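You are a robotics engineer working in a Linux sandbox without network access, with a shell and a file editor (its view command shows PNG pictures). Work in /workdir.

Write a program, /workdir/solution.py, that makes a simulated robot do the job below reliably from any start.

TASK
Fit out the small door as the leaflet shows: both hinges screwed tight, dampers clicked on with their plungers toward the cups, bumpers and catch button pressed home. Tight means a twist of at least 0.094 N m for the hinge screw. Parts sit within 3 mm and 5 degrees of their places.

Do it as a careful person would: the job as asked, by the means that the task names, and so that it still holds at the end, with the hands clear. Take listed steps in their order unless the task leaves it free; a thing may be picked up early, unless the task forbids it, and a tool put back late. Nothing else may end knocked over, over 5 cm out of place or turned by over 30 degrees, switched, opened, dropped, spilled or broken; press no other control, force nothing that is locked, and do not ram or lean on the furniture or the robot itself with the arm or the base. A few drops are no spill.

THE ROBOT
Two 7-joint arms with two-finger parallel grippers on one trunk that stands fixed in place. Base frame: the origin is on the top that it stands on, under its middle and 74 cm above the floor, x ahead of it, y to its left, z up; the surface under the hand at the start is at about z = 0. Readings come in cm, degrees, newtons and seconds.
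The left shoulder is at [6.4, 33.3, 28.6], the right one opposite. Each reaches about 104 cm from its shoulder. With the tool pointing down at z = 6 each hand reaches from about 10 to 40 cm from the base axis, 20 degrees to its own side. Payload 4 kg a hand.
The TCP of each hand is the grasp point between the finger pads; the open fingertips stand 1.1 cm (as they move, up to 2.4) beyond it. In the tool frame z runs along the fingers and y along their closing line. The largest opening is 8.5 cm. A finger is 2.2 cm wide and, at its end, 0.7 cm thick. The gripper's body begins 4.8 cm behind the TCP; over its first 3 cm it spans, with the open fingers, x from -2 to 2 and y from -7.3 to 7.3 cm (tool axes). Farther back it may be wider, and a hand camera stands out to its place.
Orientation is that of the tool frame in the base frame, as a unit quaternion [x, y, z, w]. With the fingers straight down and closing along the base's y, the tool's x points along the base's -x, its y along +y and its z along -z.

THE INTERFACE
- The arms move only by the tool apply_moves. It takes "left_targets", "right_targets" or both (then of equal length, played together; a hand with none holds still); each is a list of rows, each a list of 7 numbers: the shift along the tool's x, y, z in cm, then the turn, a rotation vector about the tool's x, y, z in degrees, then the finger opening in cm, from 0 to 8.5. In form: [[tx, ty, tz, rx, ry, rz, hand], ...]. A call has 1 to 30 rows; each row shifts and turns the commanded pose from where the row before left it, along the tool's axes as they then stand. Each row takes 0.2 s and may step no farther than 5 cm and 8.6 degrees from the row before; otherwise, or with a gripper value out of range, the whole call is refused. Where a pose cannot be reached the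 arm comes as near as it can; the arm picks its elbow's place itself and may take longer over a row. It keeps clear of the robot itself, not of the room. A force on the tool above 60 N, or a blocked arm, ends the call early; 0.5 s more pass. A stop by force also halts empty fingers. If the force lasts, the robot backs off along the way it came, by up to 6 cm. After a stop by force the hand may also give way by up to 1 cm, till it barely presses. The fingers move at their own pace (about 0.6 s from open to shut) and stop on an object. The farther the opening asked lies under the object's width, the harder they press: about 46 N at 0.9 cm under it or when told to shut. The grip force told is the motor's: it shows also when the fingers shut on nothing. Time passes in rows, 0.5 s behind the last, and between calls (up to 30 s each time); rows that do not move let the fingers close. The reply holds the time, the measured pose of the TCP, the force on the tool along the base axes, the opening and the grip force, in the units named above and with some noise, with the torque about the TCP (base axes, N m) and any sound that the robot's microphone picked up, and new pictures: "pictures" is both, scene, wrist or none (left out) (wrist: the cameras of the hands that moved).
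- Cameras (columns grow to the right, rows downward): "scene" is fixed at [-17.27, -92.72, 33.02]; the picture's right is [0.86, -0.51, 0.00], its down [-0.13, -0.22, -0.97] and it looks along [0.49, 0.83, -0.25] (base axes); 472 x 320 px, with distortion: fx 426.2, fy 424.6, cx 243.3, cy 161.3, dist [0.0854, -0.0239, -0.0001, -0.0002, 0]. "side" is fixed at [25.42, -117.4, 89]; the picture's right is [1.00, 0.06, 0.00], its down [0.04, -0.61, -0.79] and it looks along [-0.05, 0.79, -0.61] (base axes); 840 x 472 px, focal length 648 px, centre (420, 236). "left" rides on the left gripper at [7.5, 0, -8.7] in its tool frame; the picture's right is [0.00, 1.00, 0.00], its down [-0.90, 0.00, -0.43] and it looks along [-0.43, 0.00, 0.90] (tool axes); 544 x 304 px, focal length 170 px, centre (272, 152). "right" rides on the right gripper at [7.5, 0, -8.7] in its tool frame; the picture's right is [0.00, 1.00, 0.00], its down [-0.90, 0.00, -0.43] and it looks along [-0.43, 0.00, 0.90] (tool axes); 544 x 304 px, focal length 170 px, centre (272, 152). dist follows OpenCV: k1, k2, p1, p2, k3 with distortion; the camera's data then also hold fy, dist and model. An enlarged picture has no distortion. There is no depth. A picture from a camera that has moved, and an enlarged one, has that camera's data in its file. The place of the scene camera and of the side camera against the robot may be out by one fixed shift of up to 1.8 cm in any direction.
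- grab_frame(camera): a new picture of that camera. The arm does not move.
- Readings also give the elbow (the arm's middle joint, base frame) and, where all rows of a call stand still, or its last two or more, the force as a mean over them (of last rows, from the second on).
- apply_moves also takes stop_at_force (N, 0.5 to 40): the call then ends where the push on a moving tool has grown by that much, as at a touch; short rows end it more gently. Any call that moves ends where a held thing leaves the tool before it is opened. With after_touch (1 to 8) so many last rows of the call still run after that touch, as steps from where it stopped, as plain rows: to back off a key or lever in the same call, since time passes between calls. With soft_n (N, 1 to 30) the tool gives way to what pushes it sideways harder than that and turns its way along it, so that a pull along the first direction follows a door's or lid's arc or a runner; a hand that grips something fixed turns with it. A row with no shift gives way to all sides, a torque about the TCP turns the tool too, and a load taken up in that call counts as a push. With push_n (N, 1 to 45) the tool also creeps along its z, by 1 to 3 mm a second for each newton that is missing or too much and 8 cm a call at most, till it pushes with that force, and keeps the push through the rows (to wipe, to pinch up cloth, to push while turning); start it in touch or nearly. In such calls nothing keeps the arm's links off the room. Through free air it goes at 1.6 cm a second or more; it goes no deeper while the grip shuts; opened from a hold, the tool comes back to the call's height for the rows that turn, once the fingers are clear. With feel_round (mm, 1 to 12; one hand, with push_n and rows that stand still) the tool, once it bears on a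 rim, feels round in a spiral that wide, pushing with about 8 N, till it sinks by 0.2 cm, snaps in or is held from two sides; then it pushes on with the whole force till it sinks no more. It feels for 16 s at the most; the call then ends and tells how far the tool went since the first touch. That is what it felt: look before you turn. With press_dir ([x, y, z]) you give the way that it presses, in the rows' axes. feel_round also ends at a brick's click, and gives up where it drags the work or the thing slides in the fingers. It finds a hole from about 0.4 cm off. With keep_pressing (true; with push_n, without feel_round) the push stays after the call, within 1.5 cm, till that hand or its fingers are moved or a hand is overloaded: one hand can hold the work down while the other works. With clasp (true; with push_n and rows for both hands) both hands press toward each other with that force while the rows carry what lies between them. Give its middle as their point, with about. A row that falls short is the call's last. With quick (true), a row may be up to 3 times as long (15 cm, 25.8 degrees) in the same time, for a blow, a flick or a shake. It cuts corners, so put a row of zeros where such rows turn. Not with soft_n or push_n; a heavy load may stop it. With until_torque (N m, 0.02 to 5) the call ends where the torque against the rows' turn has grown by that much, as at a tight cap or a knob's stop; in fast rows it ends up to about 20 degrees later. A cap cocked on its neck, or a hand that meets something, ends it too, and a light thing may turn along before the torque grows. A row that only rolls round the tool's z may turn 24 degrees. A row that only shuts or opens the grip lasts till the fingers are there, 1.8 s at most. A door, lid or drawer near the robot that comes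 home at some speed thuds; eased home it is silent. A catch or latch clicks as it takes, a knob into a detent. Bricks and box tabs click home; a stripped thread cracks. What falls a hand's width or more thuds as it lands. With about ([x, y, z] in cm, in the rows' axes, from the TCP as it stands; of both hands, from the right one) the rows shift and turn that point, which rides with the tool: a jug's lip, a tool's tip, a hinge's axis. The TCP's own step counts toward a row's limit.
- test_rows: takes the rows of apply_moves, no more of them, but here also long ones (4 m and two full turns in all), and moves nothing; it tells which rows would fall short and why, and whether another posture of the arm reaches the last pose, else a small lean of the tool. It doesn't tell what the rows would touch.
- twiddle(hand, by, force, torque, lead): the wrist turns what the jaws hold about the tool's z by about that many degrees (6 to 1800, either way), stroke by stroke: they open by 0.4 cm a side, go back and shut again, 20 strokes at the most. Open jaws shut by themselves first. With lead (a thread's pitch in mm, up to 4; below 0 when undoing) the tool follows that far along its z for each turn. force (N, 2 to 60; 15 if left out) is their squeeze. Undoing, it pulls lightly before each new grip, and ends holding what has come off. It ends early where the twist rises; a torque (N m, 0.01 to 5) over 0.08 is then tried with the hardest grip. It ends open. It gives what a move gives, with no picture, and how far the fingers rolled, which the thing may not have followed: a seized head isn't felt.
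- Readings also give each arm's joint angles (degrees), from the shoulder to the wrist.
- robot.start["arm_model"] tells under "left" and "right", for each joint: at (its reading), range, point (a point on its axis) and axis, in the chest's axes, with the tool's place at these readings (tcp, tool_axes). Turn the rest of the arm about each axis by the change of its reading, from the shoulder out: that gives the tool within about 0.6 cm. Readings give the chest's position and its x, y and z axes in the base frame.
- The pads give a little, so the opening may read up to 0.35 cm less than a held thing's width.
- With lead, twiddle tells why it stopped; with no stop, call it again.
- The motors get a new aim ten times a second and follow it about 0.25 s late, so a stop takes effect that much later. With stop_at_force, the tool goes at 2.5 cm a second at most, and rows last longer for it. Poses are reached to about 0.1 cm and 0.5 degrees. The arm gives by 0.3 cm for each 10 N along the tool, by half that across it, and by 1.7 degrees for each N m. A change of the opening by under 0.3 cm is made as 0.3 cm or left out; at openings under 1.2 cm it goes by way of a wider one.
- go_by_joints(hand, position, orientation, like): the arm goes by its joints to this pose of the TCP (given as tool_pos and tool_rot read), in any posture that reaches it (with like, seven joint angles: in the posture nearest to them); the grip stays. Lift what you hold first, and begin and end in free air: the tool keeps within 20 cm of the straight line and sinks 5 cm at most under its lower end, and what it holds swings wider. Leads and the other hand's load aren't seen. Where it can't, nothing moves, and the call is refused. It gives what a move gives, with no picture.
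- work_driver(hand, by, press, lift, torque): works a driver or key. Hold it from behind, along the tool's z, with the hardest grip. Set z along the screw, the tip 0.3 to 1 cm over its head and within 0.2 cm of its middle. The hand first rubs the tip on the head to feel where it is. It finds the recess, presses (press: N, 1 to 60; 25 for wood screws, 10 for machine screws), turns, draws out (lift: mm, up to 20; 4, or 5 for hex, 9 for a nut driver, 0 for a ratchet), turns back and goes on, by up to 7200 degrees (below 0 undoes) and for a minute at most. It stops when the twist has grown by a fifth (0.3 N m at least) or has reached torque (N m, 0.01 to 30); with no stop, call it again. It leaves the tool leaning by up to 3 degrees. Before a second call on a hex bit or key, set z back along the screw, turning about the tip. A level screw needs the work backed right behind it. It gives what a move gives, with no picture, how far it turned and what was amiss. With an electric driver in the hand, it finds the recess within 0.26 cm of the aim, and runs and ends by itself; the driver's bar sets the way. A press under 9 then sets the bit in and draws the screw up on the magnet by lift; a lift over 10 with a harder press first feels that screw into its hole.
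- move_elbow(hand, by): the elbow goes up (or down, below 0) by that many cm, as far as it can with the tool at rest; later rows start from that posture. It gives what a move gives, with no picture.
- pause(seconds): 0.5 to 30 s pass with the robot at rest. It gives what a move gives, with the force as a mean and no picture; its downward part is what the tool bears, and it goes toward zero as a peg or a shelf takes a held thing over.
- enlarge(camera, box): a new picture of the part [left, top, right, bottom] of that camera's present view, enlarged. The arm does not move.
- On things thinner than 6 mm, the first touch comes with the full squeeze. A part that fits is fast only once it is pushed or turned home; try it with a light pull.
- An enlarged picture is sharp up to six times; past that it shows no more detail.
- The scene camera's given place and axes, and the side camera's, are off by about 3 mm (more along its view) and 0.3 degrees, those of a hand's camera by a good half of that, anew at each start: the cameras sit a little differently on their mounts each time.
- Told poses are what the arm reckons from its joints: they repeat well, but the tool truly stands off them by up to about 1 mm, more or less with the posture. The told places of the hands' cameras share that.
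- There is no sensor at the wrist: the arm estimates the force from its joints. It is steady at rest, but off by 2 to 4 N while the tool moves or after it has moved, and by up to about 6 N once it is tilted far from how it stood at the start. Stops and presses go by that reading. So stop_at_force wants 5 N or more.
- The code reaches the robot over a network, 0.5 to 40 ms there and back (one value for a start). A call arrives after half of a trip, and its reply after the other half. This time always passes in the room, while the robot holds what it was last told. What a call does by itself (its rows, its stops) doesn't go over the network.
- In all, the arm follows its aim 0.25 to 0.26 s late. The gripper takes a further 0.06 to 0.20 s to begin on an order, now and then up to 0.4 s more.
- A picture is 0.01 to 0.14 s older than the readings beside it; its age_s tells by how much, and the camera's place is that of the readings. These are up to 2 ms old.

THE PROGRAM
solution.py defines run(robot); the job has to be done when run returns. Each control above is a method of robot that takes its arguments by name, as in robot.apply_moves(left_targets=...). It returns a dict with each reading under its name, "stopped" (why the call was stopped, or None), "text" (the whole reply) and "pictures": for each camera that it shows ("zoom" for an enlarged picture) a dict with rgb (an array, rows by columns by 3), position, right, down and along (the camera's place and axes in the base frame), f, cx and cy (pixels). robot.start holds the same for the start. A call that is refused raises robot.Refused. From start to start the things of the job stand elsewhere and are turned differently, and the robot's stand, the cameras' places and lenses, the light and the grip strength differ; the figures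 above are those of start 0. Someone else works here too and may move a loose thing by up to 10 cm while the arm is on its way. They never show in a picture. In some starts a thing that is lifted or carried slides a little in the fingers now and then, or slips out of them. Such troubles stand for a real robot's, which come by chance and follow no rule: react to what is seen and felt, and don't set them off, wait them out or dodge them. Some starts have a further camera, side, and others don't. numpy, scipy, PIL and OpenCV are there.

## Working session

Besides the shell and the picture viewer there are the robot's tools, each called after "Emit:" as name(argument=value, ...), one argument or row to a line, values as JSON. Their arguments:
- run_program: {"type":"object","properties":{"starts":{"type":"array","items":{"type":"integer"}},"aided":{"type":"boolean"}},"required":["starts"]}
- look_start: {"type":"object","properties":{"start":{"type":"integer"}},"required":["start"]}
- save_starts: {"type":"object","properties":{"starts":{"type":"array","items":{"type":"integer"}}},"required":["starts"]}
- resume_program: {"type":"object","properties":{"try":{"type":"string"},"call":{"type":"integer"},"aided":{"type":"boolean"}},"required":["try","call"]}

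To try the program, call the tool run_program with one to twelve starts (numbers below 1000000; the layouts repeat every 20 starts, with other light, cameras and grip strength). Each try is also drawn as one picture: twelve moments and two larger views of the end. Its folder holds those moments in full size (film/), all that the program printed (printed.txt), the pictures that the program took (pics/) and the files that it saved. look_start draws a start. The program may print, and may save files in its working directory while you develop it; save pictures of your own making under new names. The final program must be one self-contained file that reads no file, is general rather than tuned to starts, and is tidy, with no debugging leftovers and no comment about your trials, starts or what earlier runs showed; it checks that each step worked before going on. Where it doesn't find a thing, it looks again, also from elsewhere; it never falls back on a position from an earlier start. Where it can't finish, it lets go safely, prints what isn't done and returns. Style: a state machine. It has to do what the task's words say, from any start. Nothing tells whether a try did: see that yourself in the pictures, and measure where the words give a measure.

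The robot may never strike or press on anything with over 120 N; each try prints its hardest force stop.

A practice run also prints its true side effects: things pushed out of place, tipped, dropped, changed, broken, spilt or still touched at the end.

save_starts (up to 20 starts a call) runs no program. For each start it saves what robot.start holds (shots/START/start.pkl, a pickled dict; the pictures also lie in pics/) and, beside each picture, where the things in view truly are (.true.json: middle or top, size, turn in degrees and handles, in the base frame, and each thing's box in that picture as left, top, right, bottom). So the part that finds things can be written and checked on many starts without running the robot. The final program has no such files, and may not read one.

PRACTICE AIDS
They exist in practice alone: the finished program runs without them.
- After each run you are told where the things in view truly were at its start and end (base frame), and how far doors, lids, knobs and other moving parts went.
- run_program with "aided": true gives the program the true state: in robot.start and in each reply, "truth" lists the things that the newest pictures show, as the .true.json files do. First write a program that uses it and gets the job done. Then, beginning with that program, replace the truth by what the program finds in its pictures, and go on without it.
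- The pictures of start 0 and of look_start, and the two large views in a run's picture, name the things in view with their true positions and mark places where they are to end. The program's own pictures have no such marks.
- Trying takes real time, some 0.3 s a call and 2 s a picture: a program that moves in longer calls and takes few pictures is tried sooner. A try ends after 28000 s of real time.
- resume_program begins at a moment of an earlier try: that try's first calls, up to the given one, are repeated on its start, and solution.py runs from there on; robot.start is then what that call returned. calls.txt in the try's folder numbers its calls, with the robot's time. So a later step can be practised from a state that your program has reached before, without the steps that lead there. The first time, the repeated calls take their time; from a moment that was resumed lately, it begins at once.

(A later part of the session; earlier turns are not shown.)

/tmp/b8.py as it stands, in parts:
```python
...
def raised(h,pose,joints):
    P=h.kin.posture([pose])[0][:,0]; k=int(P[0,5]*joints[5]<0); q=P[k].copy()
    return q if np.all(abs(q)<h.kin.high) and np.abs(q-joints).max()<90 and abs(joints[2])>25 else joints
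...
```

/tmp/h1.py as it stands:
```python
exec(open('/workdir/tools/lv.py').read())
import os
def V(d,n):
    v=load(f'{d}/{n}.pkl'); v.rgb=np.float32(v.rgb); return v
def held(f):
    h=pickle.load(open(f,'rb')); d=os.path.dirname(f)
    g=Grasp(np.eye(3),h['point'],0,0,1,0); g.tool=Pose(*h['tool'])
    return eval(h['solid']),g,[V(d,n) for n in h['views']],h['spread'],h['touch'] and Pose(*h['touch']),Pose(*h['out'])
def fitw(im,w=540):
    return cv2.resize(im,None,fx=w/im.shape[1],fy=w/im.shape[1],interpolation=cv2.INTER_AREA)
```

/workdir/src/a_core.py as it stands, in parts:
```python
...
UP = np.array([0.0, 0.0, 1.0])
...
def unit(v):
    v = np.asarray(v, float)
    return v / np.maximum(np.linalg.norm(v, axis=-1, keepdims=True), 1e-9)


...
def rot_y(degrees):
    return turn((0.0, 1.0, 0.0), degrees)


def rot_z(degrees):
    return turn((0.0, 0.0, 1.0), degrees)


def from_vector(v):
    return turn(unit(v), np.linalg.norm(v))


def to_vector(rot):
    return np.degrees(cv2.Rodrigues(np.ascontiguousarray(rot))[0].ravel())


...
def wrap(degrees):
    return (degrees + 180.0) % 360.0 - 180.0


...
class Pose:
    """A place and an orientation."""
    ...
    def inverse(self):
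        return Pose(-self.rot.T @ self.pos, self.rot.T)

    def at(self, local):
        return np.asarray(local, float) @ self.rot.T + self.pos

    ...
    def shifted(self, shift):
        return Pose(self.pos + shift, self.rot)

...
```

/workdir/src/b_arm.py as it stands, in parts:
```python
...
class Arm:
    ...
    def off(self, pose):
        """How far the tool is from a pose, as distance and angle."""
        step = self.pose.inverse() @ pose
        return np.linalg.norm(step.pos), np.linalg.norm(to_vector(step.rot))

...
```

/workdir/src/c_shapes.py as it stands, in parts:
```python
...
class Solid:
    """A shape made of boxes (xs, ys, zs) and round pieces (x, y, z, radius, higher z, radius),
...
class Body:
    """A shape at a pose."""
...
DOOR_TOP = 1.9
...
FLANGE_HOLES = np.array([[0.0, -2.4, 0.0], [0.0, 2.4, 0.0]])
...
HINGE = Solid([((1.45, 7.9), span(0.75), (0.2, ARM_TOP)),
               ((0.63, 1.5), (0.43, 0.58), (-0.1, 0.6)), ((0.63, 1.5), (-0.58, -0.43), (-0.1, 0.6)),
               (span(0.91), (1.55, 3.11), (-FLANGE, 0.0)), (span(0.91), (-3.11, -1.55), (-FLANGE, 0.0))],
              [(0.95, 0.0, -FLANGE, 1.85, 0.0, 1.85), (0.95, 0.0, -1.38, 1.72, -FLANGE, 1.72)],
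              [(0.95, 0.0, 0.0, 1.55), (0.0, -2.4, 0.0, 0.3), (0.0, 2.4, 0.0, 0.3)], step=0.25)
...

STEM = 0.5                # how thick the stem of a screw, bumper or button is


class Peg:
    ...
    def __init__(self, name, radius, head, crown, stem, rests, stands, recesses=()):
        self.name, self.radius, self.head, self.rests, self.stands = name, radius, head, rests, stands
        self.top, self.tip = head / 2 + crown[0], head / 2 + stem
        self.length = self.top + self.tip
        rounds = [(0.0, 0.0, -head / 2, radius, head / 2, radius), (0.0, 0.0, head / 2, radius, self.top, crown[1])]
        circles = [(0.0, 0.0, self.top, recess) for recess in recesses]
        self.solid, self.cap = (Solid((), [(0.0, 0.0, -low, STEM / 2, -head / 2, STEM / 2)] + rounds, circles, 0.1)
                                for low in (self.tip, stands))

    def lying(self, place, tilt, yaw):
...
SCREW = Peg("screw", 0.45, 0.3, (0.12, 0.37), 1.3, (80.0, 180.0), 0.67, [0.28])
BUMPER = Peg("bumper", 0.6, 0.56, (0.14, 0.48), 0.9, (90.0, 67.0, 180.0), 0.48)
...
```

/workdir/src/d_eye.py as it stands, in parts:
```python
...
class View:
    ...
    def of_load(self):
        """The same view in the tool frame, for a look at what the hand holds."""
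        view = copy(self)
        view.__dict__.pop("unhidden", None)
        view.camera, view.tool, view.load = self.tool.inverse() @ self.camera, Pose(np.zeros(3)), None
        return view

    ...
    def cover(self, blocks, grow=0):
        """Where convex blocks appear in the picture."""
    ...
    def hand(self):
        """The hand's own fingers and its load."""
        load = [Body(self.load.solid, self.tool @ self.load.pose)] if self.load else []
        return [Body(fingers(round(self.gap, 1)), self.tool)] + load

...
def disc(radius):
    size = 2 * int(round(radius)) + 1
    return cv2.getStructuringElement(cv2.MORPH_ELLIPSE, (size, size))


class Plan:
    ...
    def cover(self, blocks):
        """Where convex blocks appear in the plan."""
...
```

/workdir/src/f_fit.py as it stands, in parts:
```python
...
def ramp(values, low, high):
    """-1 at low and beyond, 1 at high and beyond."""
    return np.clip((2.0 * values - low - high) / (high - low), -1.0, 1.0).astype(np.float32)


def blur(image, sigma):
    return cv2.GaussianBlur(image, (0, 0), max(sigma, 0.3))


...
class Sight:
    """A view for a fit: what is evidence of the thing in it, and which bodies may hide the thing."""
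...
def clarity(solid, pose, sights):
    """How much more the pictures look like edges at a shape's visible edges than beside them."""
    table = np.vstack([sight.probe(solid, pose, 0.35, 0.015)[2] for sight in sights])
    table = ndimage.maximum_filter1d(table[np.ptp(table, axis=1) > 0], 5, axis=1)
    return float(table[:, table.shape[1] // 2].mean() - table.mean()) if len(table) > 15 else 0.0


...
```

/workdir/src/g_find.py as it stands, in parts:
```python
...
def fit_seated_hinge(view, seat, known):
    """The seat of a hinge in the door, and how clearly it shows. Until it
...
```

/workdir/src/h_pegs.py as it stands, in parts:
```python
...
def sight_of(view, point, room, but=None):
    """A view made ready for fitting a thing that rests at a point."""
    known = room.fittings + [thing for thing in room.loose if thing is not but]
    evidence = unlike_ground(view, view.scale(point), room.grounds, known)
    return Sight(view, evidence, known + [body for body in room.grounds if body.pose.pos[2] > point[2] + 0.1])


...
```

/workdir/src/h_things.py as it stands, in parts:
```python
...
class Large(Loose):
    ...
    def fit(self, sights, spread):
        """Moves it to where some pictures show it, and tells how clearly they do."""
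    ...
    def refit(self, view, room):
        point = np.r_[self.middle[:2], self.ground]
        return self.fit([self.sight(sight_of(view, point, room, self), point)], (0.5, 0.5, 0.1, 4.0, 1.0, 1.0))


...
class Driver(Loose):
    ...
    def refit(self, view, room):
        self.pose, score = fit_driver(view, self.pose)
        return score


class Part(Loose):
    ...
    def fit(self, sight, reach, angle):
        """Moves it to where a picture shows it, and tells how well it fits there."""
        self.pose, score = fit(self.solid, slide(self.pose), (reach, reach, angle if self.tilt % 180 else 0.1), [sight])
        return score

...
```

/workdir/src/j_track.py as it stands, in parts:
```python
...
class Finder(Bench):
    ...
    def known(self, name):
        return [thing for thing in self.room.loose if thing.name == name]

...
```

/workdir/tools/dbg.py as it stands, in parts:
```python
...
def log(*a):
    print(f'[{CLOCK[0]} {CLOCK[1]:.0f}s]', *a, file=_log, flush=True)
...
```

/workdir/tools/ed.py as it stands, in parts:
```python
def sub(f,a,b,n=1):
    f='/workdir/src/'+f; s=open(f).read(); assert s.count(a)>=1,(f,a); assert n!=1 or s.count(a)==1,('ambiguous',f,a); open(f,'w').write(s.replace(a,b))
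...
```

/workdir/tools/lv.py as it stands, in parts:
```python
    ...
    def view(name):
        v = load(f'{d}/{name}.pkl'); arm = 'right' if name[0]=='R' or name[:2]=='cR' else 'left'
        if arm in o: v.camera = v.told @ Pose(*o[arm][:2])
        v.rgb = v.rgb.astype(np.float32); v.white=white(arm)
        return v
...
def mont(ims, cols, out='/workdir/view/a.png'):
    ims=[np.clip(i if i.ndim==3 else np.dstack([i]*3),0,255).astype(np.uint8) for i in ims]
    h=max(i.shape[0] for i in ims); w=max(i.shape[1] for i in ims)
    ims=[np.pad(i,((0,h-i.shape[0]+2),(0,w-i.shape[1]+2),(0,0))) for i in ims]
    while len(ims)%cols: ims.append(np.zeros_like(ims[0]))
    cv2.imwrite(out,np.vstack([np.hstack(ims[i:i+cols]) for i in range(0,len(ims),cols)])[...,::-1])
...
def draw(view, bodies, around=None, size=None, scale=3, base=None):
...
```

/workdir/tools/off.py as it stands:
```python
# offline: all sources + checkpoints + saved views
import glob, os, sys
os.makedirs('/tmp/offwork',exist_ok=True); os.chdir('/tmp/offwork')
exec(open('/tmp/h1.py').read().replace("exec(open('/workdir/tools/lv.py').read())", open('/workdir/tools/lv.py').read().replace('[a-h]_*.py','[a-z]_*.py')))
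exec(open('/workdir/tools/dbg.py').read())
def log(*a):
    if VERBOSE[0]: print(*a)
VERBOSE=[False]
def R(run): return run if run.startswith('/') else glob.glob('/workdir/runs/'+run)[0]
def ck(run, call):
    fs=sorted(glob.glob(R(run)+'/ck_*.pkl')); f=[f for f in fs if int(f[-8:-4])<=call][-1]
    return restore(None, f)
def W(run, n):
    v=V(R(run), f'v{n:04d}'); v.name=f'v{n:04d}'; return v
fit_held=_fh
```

View /workdir/view/a.png

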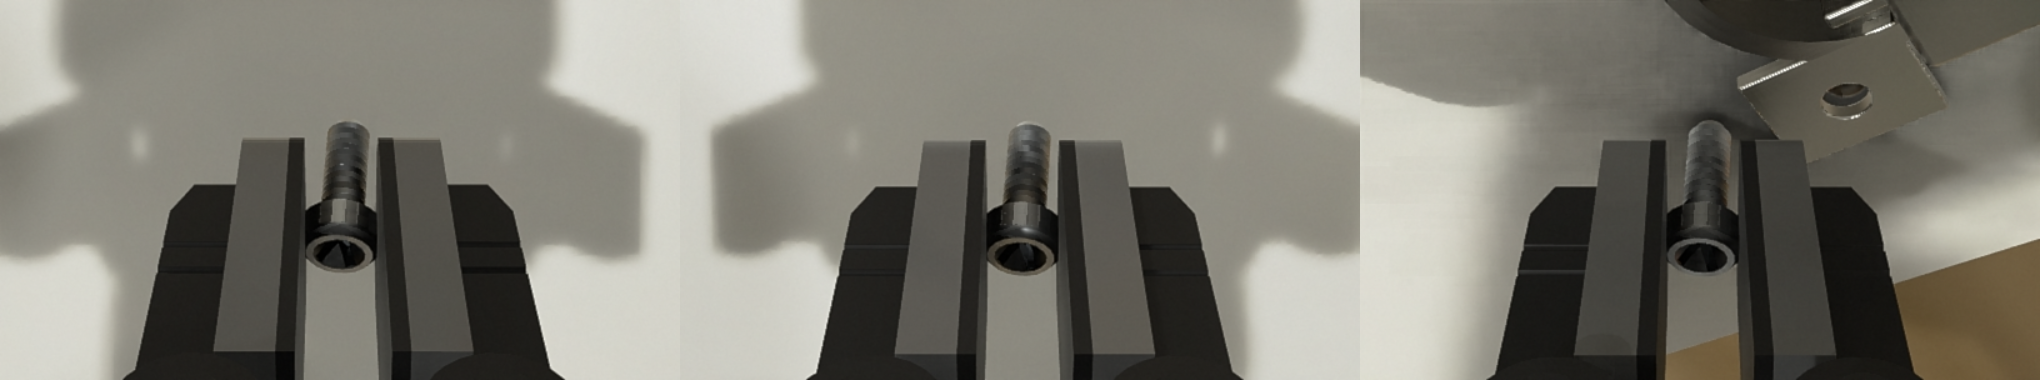

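```bash
cd /workdir; cat > /tmp/g1.py <<'E'
exec(open('/workdir/tools/off.py').read())
job=ck('034_start60',382); hand=job.right; grasp=hand.grasp
def stands_out(view, body):
    scale = view.scale(body.pose.pos)
    around = view.cover(body.blocks, 0.6 * scale) & ~view.cover(body.blocks, 0.3 * scale) & view.unhidden
    tones = blur(view.tones[..., :2], 0.012 * scale)
    unlike = np.linalg.norm(tones - np.median(tones[around], axis=0), axis=2)
    return ramp(cv2.morphologyEx(unlike, cv2.MORPH_CLOSE, disc(0.05 * scale)), 0.03, 0.12)
def fit_held(solid, grasp, views, spread, touch=None, ev=True, starts=((0,0),)):
    hold = grasp.tool.inverse(); pivot = hold.at(grasp.point)
    def place(x):
        rot = from_vector(x[3:])
        pose = Pose(pivot + x[:3] + rot @ (hold.pos - pivot), rot @ hold.rot)
        if touch is not None:
            pose = pose.shifted((DOOR_TOP - (touch @ pose).at(solid.corners)[:, 2].min()) * UP @ touch.rot)
        return pose
    views=[v.of_load() for v in views]
    sights = [Sight(v, stands_out(v, Body(solid,hold)) if ev else None) for v in views]
    out=[]
    for a,b in starts:
        pose, s = fit(solid, lambda x: place(x+[0,0,0,a,b,0]), spread, sights, 0.01)
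        out.append((s,pose))
    s,pose=max(out,key=lambda o:o[0])
    return pose, s, clarity(solid, pose, sights), sights
touch=W('036_start60',415).tool.raised(0.0)
hold=grasp.tool.inverse(); ims=[]
for n in (386,390,394,398,415):
  for ev in (0,1):
    v=W('036_start60',n)
    pose,s,c,sights=fit_held(SCREW.solid,grasp,[v],(0.5,0.08,0.01,7,14,0.1),touch,ev)
    d=touch.rot@(pose.at((0,0,-SCREW.tip))-hold.at((0,0,-SCREW.tip)))
    ey = unit(touch.rot[:,1]*(1,1,0)); ex = np.cross(ey, -UP)
    print(n,ev,round(s,2),round(c,2),'tip',np.array([d@ex,d@ey,d[2]]),'turn',to_vector(pose.rot@hold.rot.T))
    if ev: 
        ims.append(draw(sights[0].view,[Body(SCREW.solid,pose)],pose.at((0,0,-0.6)),1.3,370))
        e=copy(sights[0].view); e.rgb=np.dstack([127+127*sights[0].layers[...,2]]*3); ims.append(draw(e,[],pose.at((0,0,-0.6)),1.3,370))
mont(ims[::2]+ims[1::2],5)
E
python3 /tmp/g1.py; grep -n "def mont" -A6 tools/lv.py
```

```text
386 0 0.49 0.27 tip [-0.08  0.1   0.01] turn [-4.02 -1.75 -0.01]
386 1 0.54 0.36 tip [-0.06  0.11  0.01] turn [-4.19 -1.12 -0.  ]
390 0 0.45 0.24 tip [-0.09  0.11  0.01] turn [-4.07 -1.94  0.01]
390 1 0.67 0.49 tip [-0.09  0.11  0.01] turn [-3.96 -1.76  0.  ]
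394 0 0.48 0.22 tip [-0.09  0.1   0.01] turn [-3.99 -2.07 -0.02]
394 1 0.69 0.48 tip [-0.09  0.1   0.01] turn [-3.99 -1.88 -0.01]
398 0 0.5 0.27 tip [-0.1   0.11  0.01] turn [-4.07 -1.83  0.03]
398 1 0.71 0.52 tip [-0.1   0.1   0.01] turn [-3.94 -1.78  0.02]
415 0 0.41 0.24 tip [0.19 0.11 0.03] turn [-4.18  6.97 -0.  ]
415 1 0.4 0.28 tip [0.18 0.11 0.03] turn [-3.93  6.68  0.01]
33:def mont(ims, cols, out='/workdir/view/a.png'):
34-    ims=[np.clip(i if i.ndim==3 else np.dstack([i]*3),0,255).astype(np.uint8) for i in ims]
35-    h=max(i.shape[0] for i in ims); w=max(i.shape[1] for i in ims)
36-    ims=[np.pad(i,((0,h-i.shape[0]+2),(0,w-i.shape[1]+2),(0,0))) for i in ims]
37-    while len(ims)%cols: ims.append(np.zeros_like(ims[0]))
38-    cv2.imwrite(out,np.vstack([np.hstack(ims[i:i+cols]) for i in range(0,len(ims),cols)])[...,::-1])
39-def label(im, s):
```

View /workdir/view/a.png

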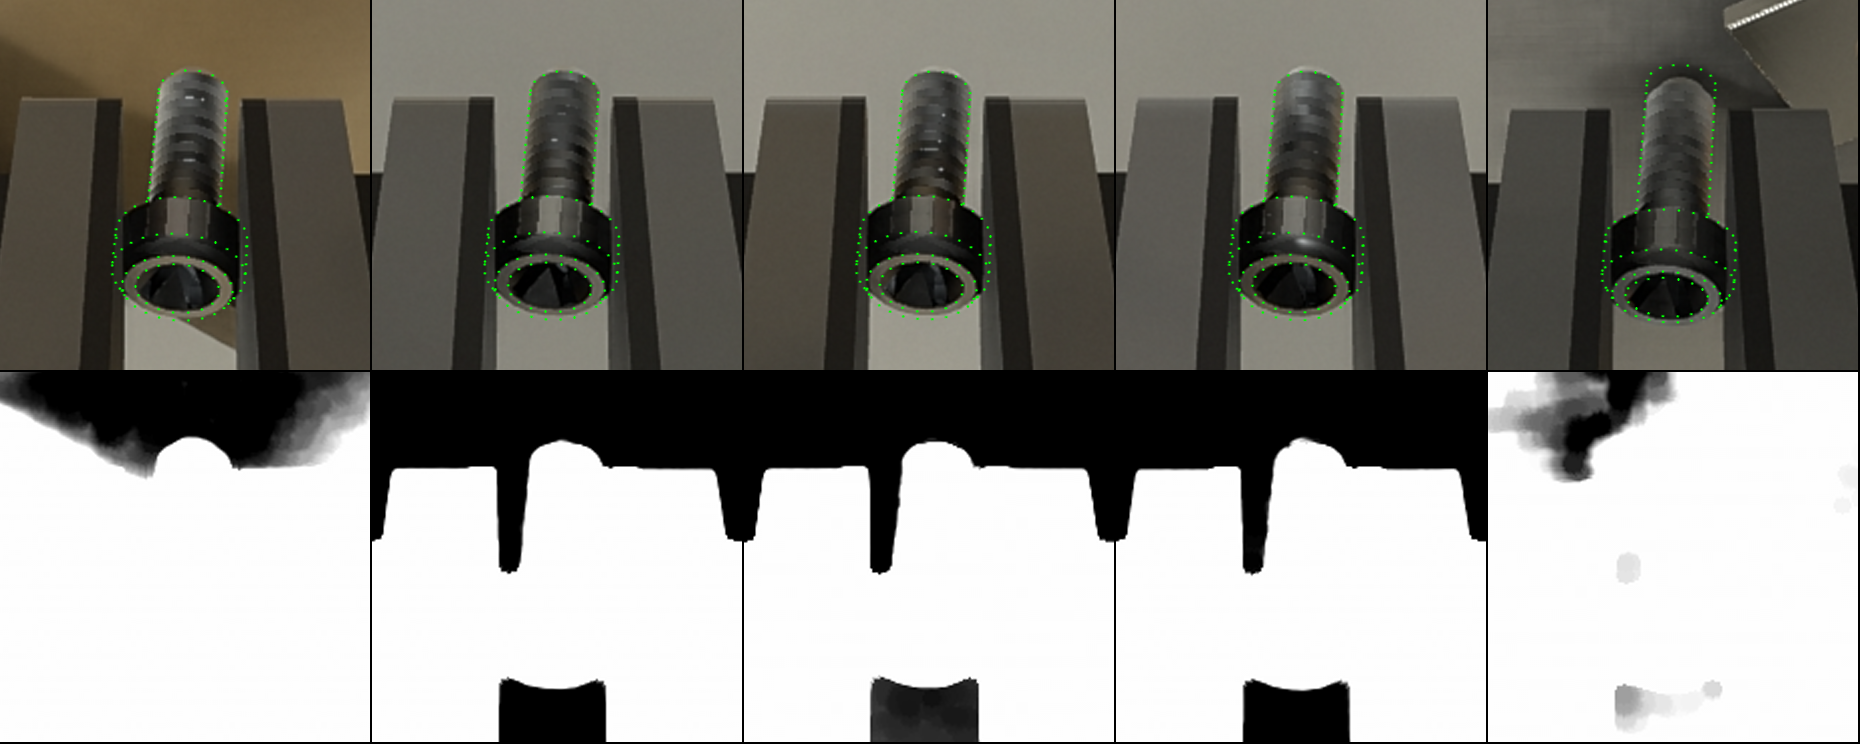

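```bash
cd /workdir; grep -n "refit (screw80@\[3[0-9].*2.4 \]\|refit (bumper90\|refit (catch\|fit_offered" runs/034_start6[01]/log.txt runs/034_start74/log.txt | cut -c1-200 | head -24; sed -n 1,33p tools/lv.py
```

```text
runs/034_start60/log.txt:74:[471 551s]  = refit (screw80@[31.78 -0.12  2.4 ]y-122.9t80.0 v0471 .) -> 0.80
runs/034_start60/log.txt:79:[493 575s]  = fit_offered (screw80@[31.77  0.11  2.4 ]y-122.6t80.0 [33.04  4.01 10.93]y-66.5t64.9 (v0490 v0493) .) -> ([32.98  3.85 10.76]y-68.2t62.9 0.29)
runs/034_start61/log.txt:53:[333 472s]  = refit (screw80@[35.07 -2.56  2.4 ]y85.9t80.0 v0333 .) -> 0.81
runs/034_start61/log.txt:58:[358 508s]  = fit_offered (screw80@[35.01 -2.7   2.4 ]y84.8t80.0 [33.16  4.05 11.05]y-66.4t64.5 (v0355 v0358) .) -> ([33.02  3.98 10.93]y-68.3t62.1 0.29)
runs/034_start61/log.txt:80:[453 620s]  = refit (screw80@[35.09 -2.6   2.4 ]y171.9t80.0 v0453 .) -> 0.76
runs/034_start61/log.txt:85:[477 650s]  = fit_offered (screw80@[35.06 -2.68  2.4 ]y172.2t80.0 [32.97  4.12 11.  ]y-66.2t64.7 (v0474 v0477) .) -> ([33.    4.18 10.9 ]y-67.5t63.1 0.28)
runs/034_start61/log.txt:107:[559 730s]  = refit (screw80@[35.05 -2.64  2.4 ]y56.8t80.0 v0559 .) -> 0.83
runs/034_start61/log.txt:112:[581 754s]  = fit_offered (screw80@[35.04 -2.72  2.4 ]y57.5t80.0 [32.99  3.99 11.04]y50.4t49.9 (v0578 v0581) .) -> ([32.92  3.86 11.04]y50.8t49.2 0.28)
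runs/034_start61/log.txt:134:[671 849s]  = refit (screw80@[34.78 -2.54  2.4 ]y-70.6t80.0 v0671 .) -> 0.86
runs/034_start61/log.txt:139:[692 872s]  = fit_offered (screw80@[34.66 -2.58  2.4 ]y-71.3t80.0 [32.97  4.06 11.  ]y-66.1t64.9 (v0689 v0692) .) -> ([32.98  4.08 10.93]y-67.5t63.8 0.28)
runs/034_start61/log.txt:221:[956 1226s]  = refit (bumper90@[ 32.83 -24.69   0.6 ]y94.8t90.0 v0956 .) -> 0.20
runs/034_start61/log.txt:230:[990 1260s]  = refit (bumper90@[ 39.86 -22.84   0.6 ]y130.4t90.0 v0990 .) -> 1.21
runs/034_start61/log.txt:235:[1010 1287s]  = fit_offered (bumper90@[ 39.84 -22.89   0.6 ]y130.1t90.0 [33.1   4.   10.94]y-50.3t50.2 (v1007 v1010) .) -> ([33.21  4.09 10.96]y-50.8t49.2 0.37)
runs/034_start61/log.txt:253:[1080 1360s]  = refit (bumper90@[ 29.31 -23.26   0.6 ]y136.7t90.0 v1080 .) -> 1.20
runs/034_start61/log.txt:264:[1122 1407s]  = refit (bumper90@[35.04 -2.29  2.5 ]y165.0t90.0 v1122 .) -> 0.89
runs/034_start61/log.txt:269:[1145 1438s]  = fit_offered (bumper90@[35.01 -2.36  2.5 ]y164.4t90.0 [33.01  3.98 11.03]y-66.5t64.9 (v1142 v1145) .) -> ([32.99  3.98 11.  ]y-66.7t65.2 0.34)
runs/034_start61/log.txt:292:[1246 1533s]  = refit (catch button52@[ 36.22 -31.73   0.91]y81.0t52.0 v1246 .) -> 0.98
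runs/034_start61/log.txt:303:[1285 1579s]  = refit (catch button52@[35.51 -1.67  2.81]y118.1t52.0 v1285 .) -> 0.66
runs/034_start74/log.txt:52:[321 419s]  = refit (screw80@[31.17  1.58  2.4 ]y-57.4t80.0 v0321 .) -> 0.81
runs/034_start74/log.txt:66:[374 492s]  = fit_offered (screw80@[29.83  1.06  2.4 ]y-29.1t80.0 [33.05  4.03 11.11]y50.1t50.3 (v0371 v0374) .) -> ([32.89  4.03 11.18]y50.6t50.6 0.27)
runs/034_start74/log.txt:88:[469 606s]  = refit (screw80@[31.08  1.42  2.4 ]y-1.2t80.0 v0469 .) -> 0.65
runs/034_start74/log.txt:93:[491 630s]  = fit_offered (screw80@[31.03  1.66  2.4 ]y-1.2t80.0 [33.    3.96 11.06]y50.5t50.2 (v0488 v0491) .) -> ([32.89  4.01 11.06]y51.3t50.1 0.28)
runs/034_start74/log.txt:115:[580 721s]  = refit (screw80@[30.9   1.66  2.4 ]y-144.8t80.0 v0580 .) -> 0.48
runs/034_start74/log.txt:120:[602 748s]  = fit_offered (screw80@[31.04  1.42  2.4 ]y-147.2t80.0 [33.1   3.97 11.09]y50.1t50.4 (v0599 v0602) .) -> ([32.99  3.91 11.18]y51.0t49.4 0.29)
import pickle, numpy as np, cv2, glob, sys
exec(''.join(open(f).read() for f in sorted(glob.glob('/workdir/src/[a-h]_*.py'))))
np.set_printoptions(precision=2, suppress=True, linewidth=160)
def load(f):
    d = pickle.load(open(f,'rb')); v = View.__new__(View); v.white=np.zeros(2,np.float32); v.load=None; v.__dict__.update(d)
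    if isinstance(v.load,tuple): v.load=Body(eval(v.load[0]),Pose(*v.load[1:]))
    for k in ('told','camera','tool'): setattr(v,k,Pose(*d[k]))
    if not hasattr(v,'rgb'): v.rgb = cv2.imread(f[:-4]+'.png')[...,::-1].copy()
    return v
def tri(*obs):
    A=np.zeros((3,3)); b=np.zeros(3)
    for v,p in obs:
        r=unit(v.rays(np.array(p,float))); M=np.eye(3)-np.outer(r,r); A+=M; b+=M@v.camera.pos
    return np.linalg.solve(A,b)
def data(n):
    d = glob.glob(f'/workdir/runs/01[5-7]_start{n+20}')[0]; o = pickle.load(open(d+'/out.pkl','rb'))
    T = o['truth']
    sys.path.insert(0,'/workdir/tools'); import os; os.chdir('/workdir'); from truth import things
    for t in things(n):
        if not any(x['name']==t['name'] and np.linalg.norm(np.array(x['centre'])-t['centre'])<0.5 for x in T): T.append(t)
    whites={}
    def white(arm):
        if arm not in whites:
            v=load(f'{d}/c{arm[0].upper()}0.pkl'); v.rgb=v.rgb.astype(np.float32); dd=Pose(o[arm][2],rot_z(o[arm][3]))
            whites[arm]=np.median(v.tones[v.cover([dd.at(corners((-13,13),(-5,8),(0,)))])&v.unhidden],0)[1:]
        return whites[arm]
    def view(name):
        v = load(f'{d}/{name}.pkl'); arm = 'right' if name[0]=='R' or name[:2]=='cR' else 'left'
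        if arm in o: v.camera = v.told @ Pose(*o[arm][:2])
        v.rgb = v.rgb.astype(np.float32); v.white=white(arm)
        return v
    return o, (lambda name: [t for t in T if t['name'].startswith(name) and 'size' in t]), view
def mont(ims, cols, out='/workdir/view/a.png'):
```

```bash
cd /workdir; cat > /tmp/g2.py <<'E'
exec(open('/workdir/tools/off.py').read())
ims=[]
for run,n,peg,pos,yaw,tilt in (('034_start61',333,SCREW,(35.01,-2.7,2.4),84.8,80),('034_start61',453,SCREW,(35.06,-2.68,2.4),172.2,80),('034_start61',671,SCREW,(34.66,-2.58,2.4),-71.3,80),('034_start61',990,BUMPER,(39.84,-22.89,0.6),130.1,90),('034_start61',1122,BUMPER,(35.01,-2.36,2.5),164.4,90)):
    v=W(run,n); pose=Pose(pos,rot_z(yaw)@rot_y(-tilt))
    for yy in (yaw,yaw+180):
        p=Pose(pos,rot_z(yy)@rot_y(-tilt))
        if abs(wrap(p.yaw-yaw))<20: pose=p
    ims.append(draw(v,[Body(peg.solid,pose)],pose.at((0,0,-0.6)),1.2,370)); ims.append(draw(v,[],pose.at((0,0,-0.6)),1.2,370))
mont(ims[::2]+ims[1::2],5)
E
python3 /tmp/g2.py
```

```text
(no output)
```

View /workdir/view/a.png

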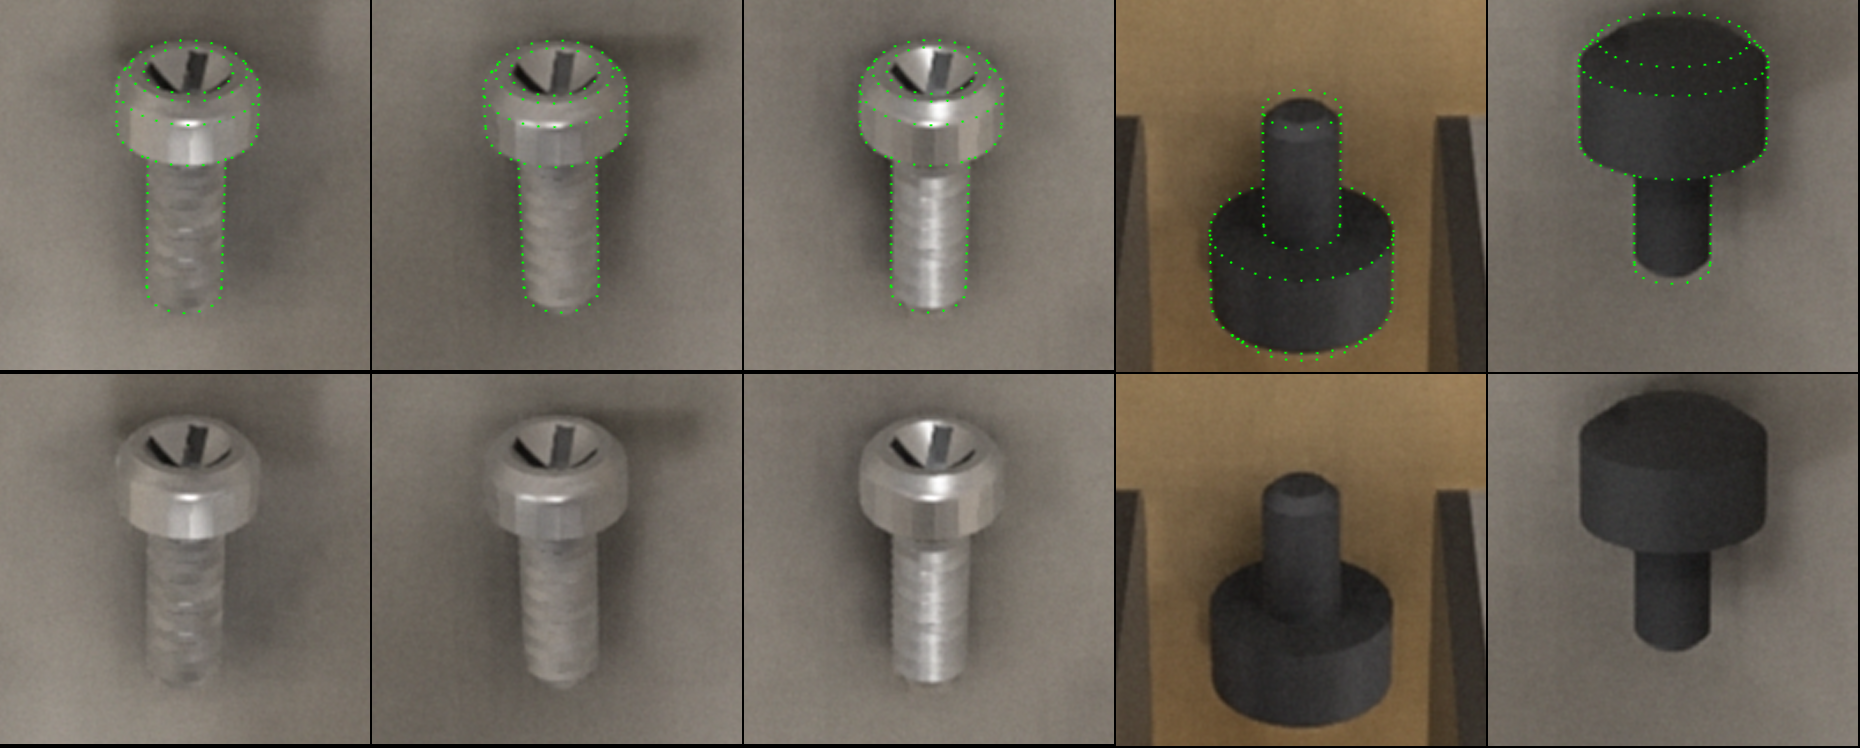

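```bash
cd /workdir; python3 - <<'E'
exec(open('/workdir/tools/ed.py').read())
sub('c_shapes.py','''        self.solid, self.cap = (Solid((), [(0.0, 0.0, -low, STEM / 2, -head / 2, STEM / 2)] + rounds, circles, 0.1)
                                for low in (self.tip, stands))
''','''        shaft, collar = ((0.0, 0.0, -low, STEM / 2, -head / 2, STEM / 2) for low in (self.tip - CHAMFER, stands))
        point = (0.0, 0.0, -self.tip, STEM / 2 - CHAMFER, CHAMFER - self.tip, STEM / 2)
        self.solid, self.cap = Solid((), [shaft, *rounds, point], circles, 0.1), Solid((), [collar, *rounds], circles, 0.1)
''')
sub('c_shapes.py','''STEM = 0.5                # how thick the stem of a screw, bumper or button is
''','''STEM = 0.5                # how thick the stem of a screw, bumper or button is
CHAMFER = 0.075           # at its tip
''')
E
cat tools/ed.py; sed -i 's/^touch=W/if __name__!="__main__": raise SystemExit\ntouch=W/' /tmp/g1.py; python3 /tmp/g1.py
cat > /tmp/g3.py <<'E'
exec(open('/tmp/g1.py').read().split('if __name__')[0])
touch=W('036_start60',415).tool
pose,s,c,sights=fit_held(SCREW.solid,grasp,[W('036_start60',394)],(0.5,0.08,0.01,7,14,0.1),touch,1)
hinge=Pose([39.02,-15.3,2.15],rot_z(-0.6)); ims=[]
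for n in (403,415,426,458,489,502):
    v=W('036_start60',n); h,sc=fit_seated_hinge(v,hinge,[]); print(n,h.pos,h.yaw,sc, h.at(FLANGE_HOLES[0]), (v.tool@pose).at((0,0,-SCREW.tip)))
    ims.append(draw(v,[Body(HINGE,hinge),Body(SCREW.solid,v.tool@pose)],hinge.at(FLANGE_HOLES[0]),1.2,500))
mont(ims,3)
E
python3 /tmp/g3.py
```

```text
def sub(f,a,b,n=1):
    f='/workdir/src/'+f; s=open(f).read(); assert s.count(a)>=1,(f,a); assert n!=1 or s.count(a)==1,('ambiguous',f,a); open(f,'w').write(s.replace(a,b))
def cut(f,a,b,new):
    f='/workdir/src/'+f; s=open(f).read(); i=s.index(a); j=s.index(b,i+1) if b else len(s); open(f,'w').write(s[:i]+new+s[j:])
386 0 0.55 0.29 tip [0.02 0.11 0.01] turn [-4.17  1.49 -0.04]
386 1 0.63 0.42 tip [0.02 0.11 0.01] turn [-4.05  1.58 -0.02]
390 0 0.49 0.29 tip [0.   0.11 0.01] turn [-4.05  0.94 -0.  ]
390 1 0.74 0.56 tip [0.   0.11 0.01] turn [-4.07  1.   -0.01]
394 0 0.52 0.27 tip [-0.    0.11  0.01] turn [-4.    0.75 -0.03]
394 1 0.76 0.55 tip [0.   0.11 0.01] turn [-3.95  1.1  -0.  ]
398 0 0.53 0.3 tip [-0.01  0.11  0.01] turn [-4.06  0.95 -0.02]
398 1 0.78 0.57 tip [-0.01  0.11  0.01] turn [-4.01  0.93  0.  ]
415 0 0.45 0.25 tip [0.29 0.12 0.03] turn [-4.54 10.19 -0.  ]
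415 1 0.43 0.3 tip [0.28 0.12 0.03] turn [-4.49  9.98 -0.03]
403 [ 39.02 -15.29   2.15] -0.6038210379213264 0.46338364481925964 [ 38.99 -17.69   2.15] [ 38.94 -17.82   3.18]
415 [ 38.92 -15.28   2.15] 0.5564263140358412 0.40915849804878235 [ 38.95 -17.68   2.15] [ 37.21 -17.62   1.91]
426 [ 38.99 -15.32   2.15] 0.7524474018717295 0.4282197058200836 [ 39.02 -17.72   2.15] [ 39.02 -17.59   2.12]
458 [ 38.99 -15.3    2.15] 0.5141058686566264 0.43672388792037964 [ 39.01 -17.7    2.15] [ 39.1  -17.67   2.11]
489 [ 39.   -15.32   2.15] 1.4748960764155172 0.39883238077163696 [ 39.06 -17.72   2.15] [ 39.1  -17.4    2.11]
502 [ 38.9  -15.25   2.15] 2.65047237215631 0.39541035890579224 [ 39.01 -17.65   2.15] [ 38.97 -17.66   1.84]
```

View /workdir/view/a.png

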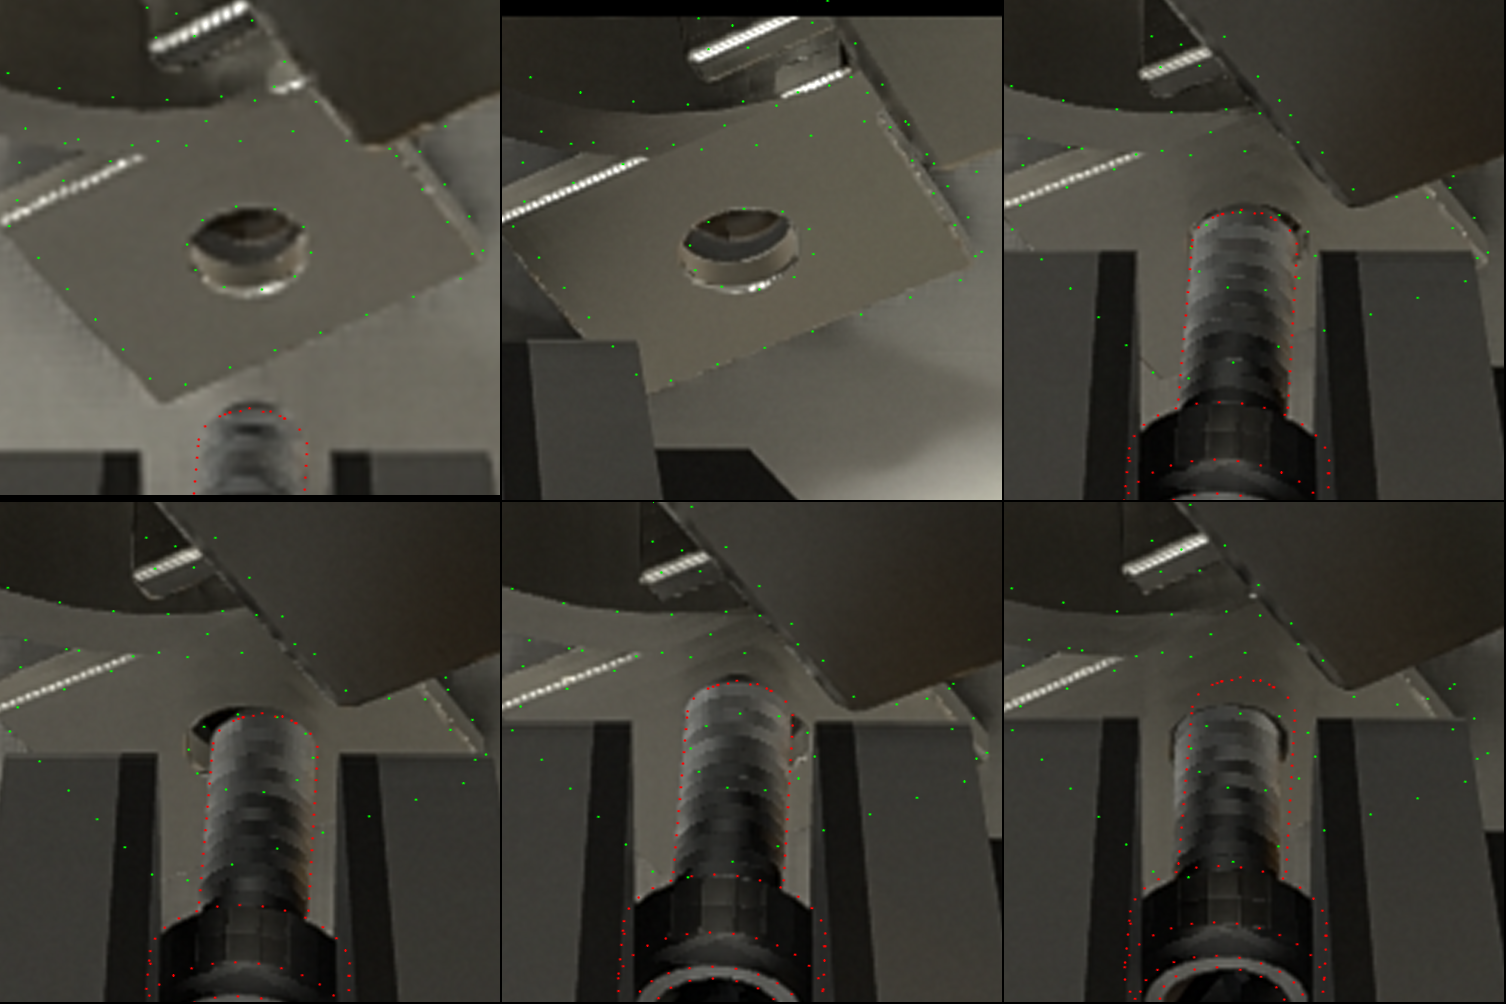

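```bash
cd /workdir; cat > /tmp/f1.py <<'E'
import re,glob,numpy as np
L=[];Z=[]
for f in sorted(glob.glob('/workdir/runs/03[1-4]*/log.txt')):
    st=''
    for l in open(f):
        if 'STATE' in l: st=l.split('STATE')[1].split()[0]
        if ' feel ' in l:
            s=np.array([[int(float(x)) for x in m] for m in re.findall(r'\((-?\d+),(-?\d+),(-?\d+);(-?\d+)\)',l)])
            if len(s)<3: continue
            hit='None' not in l
            free=s[:-3] if hit else s
            if len(free): 
                Z.append(free[0,2]); 
                if st=='FIT': L.append(np.hypot(*s[-3 if hit else -1,:2]))
            if abs(s[0,2])>14 or (hit and s[-2,3]-s[0,3]<3): print(f[-22:-8],st,l[:150].strip())
print(len(L),np.percentile(L,[50,75,90,97]),np.percentile(Z,[3,10,50,90,97]))
E
python3 /tmp/f1.py | tail -30
```

```text
ns/032_start16 SET_DOWN [395 522s]    feel right [32.58 -0.04  4.55] -> 0.01 | (-3,-3,11;3) (-2,-3,11;2) (1,-1,11;2) (1,-1,25;4) (-0,-3,6;2)
uns/032_start7 PICK [271 337s]    feel left [ 16.33 -22.74   2.61] -> -0.07 | (-1,-4,15;1) (-2,1,18;3) (-4,-2,9;4) (-4,-2,23;5) (-4,1,6;2)
ns/034_start60 FIT [297 363s]    feel left [ 42.63 -15.61   4.88] -> 1.30 | (1,1,-15;1) (0,-0,-0;3) (1,-1,13;7) (1,-2,28;9) (1,-2,-2;4)
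ns/034_start61 PICK [1128 1412s]    feel right [33.39 -1.91  4.49] -> None | (2,-4,15;2) (2,-3,16;2) (6,-2,15;2) (4,-0,18;2)
ns/034_start66 SET_DOWN [345 439s]    feel right [32.21 -2.05  4.24] -> -0.06 | (5,2,19;-0) (9,5,19;-0) (6,3,19;1) (7,4,32;3) (5,6,18;-0)
ns/034_start66 PICK [376 488s]    feel right [32.3  -1.61  4.32] -> -0.00 | (8,-0,20;-3) (9,2,20;-3) (9,1,17;-3) (10,1,30;-1) (11,-1,17;-3)
ns/034_start66 PICK [406 530s]    feel right [30.36 -2.75  4.32] -> -0.00 | (-0,3,16;-2) (-3,1,18;-2) (-2,7,19;-2) (-0,9,30;1) (-2,4,18;-3)
ns/034_start66 PASS_OVER [799 946s]    feel left [33.87 -6.24 11.95] -> None | (6,7,16;-3) (3,6,11;-3) (10,4,19;-3) (6,6,9;-3) (3,6,17;-3)
ns/034_start66 PICK [829 991s]    feel right [34.62 -8.54  5.45] -> None | (-12,7,19;-1) (-16,11,20;0) (-11,9,18;1) (-10,10,18;-0)
ns/034_start74 PICK [361 474s]    feel left [31.41  0.18  4.32] -> -0.00 | (2,2,15;-0) (3,-1,15;-0) (-3,-4,17;1) (-3,-4,30;5) (3,-0,9;0)
ns/034_start74 PICK [664 811s]    feel left [ 18.46 -35.1    2.55] -> -0.04 | (6,-1,6;0) (3,-2,8;-0) (7,0,14;0) (7,-1,26;2) (7,1,3;-1)
141 [3.60555128 5.         6.40312424 9.02487782] [-9.   -6.    0.    7.   11.78]
```

```bash
cd /workdir; sed -n 276,292p runs/034_start74/log.txt | cut -c1-190; sed -n 218,229p runs/034_start61/log.txt | cut -c1-190; grep -n "def fit_seated_hinge" -A22 src/g_find.py; cat > /tmp/g4.py <<'E'
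exec(open('/workdir/tools/off.py').read())
ims=[]
for run,c,n in (('034_start74',1191,1196),('034_start61',951,956)):
    job=ck(run,c); v=W(run,n)
    th=min(job.known('bumper'),key=lambda t:np.linalg.norm(t.pose.pos-v.tool.pos))
    s=sight_of(v,np.r_[th.pose.pos[:2],th.ground],job.room,th); ims.append(draw(v,[Body(th.solid,th.pose)],th.pose.pos,1.6,370))
    print(th.refit(v,job.room)); ims.append(draw(v,[Body(th.solid,th.pose)],th.pose.pos,1.6,370))
    e=copy(v); e.rgb=np.dstack([127+127*s.layers[...,2]]*3); ims.append(draw(e,[],th.pose.pos,1.6,370))
mont(ims,3)
E
python3 /tmp/g4.py
```

```text
[1190 1433s]  = press (left (15.00 25.00 35.00 45.00)) -> True
[1191 1435s] STATE PICK bumper 2 cpu 83
[1191 1435s]  > pick (left bumper180@[ 32.   -28.49   0.42]y180.0t0.0 Pw0.5c0.5) lean [ -0. -10.   0.] yaw 0 spare [0.]
[1196 1445s]  = refit (bumper180@[ 32.   -28.49   0.42]y180.0t0.0 v1196 .) -> 0.36
[1196 1445s] TROUBLE the bumper is not where it was
[1196 1445s] STATE SEEK bumper 2 cpu 86
[1207 1462s]  = identify_small ((v1203 v1207) [ 32.04 -28.59   0.  ] .) -> bumper180@[ 31.98 -28.48   0.42]y-180.0t0.0
[1207 1462s] STATE FIND bumper 2 cpu 88
[1207 1462s] STATE PICK bumper 2 cpu 88
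[1207 1462s]  > pick (left bumper180@[ 31.98 -28.48   0.42]y-180.0t0.0 Pw0.5c0.5) lean [  0. -10.   0.] yaw 0 spare [-0.01]
[1211 1477s]   way left [25.97 55.99 33.  ] -> [ 32.1  -28.48   6.82] [  0. -10.   0.] 0 2 1.7s
[1216 1489s]  = refit (bumper180@[ 31.98 -28.48   0.42]y-180.0t0.0 v1216 .) -> 0.35
[1216 1489s] TROUBLE the bumper is not where it was
[1216 1489s] STATE SEEK bumper 2 cpu 92
[1228 1508s]  = identify_small ((v1224 v1228) [ 32.02 -28.58   0.  ] .) -> bumper180@[ 31.99 -28.46   0.42]y180.0t0.0
[1228 1508s] STATE FIND bumper 2 cpu 94
[1228 1508s] STATE PICK bumper 2 cpu 94
[947 1209s]  = press (left (15.00 25.00 35.00 45.00)) -> True
[949 1212s] STATE PICK bumper 1 cpu 64
[949 1212s]  > pick (right bumper90@[ 32.83 -24.69   0.6 ]y94.8t90.0 Mw1.7c3.1) lean [ 0. -0.  0.] yaw 180 spare [0.44]
[956 1226s]  = refit (bumper90@[ 32.83 -24.69   0.6 ]y94.8t90.0 v0956 .) -> 0.20
[956 1226s] TROUBLE the bumper is not where it was
[956 1226s] STATE SEEK bumper 1 cpu 69
[964 1231s]  = identify_small ((v0960 v0964) [ 32.06 -24.45   0.  ] .) -> None
[964 1231s] STATE FIND bumper 1 cpu 70
[977 1244s]  = identify_small ((v0973 v0977) [ 36.25 -31.71   0.  ] .) -> catch button52@[ 36.22 -31.73   0.91]y81.0t52.0
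[985 1252s]  = identify_small ((v0981 v0985) [ 39.78 -22.74   0.  ] .) -> bumper90@[ 39.86 -22.84   0.6 ]y130.4t90.0
[985 1252s] STATE PICK bumper 1 cpu 72
[985 1252s]  > pick (right bumper90@[ 39.86 -22.84   0.6 ]y130.4t90.0 Pw0.5c1.0) lean [ 0. -0.  0.] yaw -50 spare [1.29]
116:def fit_seated_hinge(view, seat, known):
117-    """The seat of a hinge in the door, and how clearly it shows. Until it
118-    is screwed down, it may turn in its cup and its arm sags a little."""
119-    def settle(guess, spread):
120-        def place(x):
121-            return slide(guess)(x) @ Pose(CUP, rot_y(1.5 + x[3])) @ Pose(-CUP)
122-
123-        pose, _ = fit(HINGE, place, spread, sights)
124-        return Pose(np.r_[pose.pos[:2], seat.pos[2]], rot_z(pose.yaw)), clarity(HINGE, pose, sights)
125-
126-    sights = [Sight(view, None, [*known, Body(DOOR, seat.raised(-FLANGE - 0.03))])]
127-    found = [settle(seat.nudged(turned=(0.0, 0.0, yaw)), (0.6, 0.6, 3.0, 2.0)) for yaw in range(-6, 7, 3)]
128-    found += [settle(pose, (0.25, 0.25, 2.0, 2.0)) for pose in [seat] + [pose for pose, _ in found]]
129-    return max(found, key=lambda entry: entry[1])
130-
131-
132-def fit_door(view, guess, known):
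133-    """The door's pose from its outline, or None."""
134-    evidence = colourless(view, view.scale(guess.pos))
135-    poses = [guess.nudged(turned=(0.0, 0.0, yaw)) for yaw in range(-40, 41, 2)]
136-    score, pose = search(view, evidence, DOOR, poses, 32.0, 0.3, 1.5, known)[0]
137-    return fit(DOOR, slide(pose), (0.5, 0.5, 2.5), [Sight(view, evidence, known, 0.5)])[0] if score > 300.0 else None
0.40182857650155723
0.16727348950877596
```

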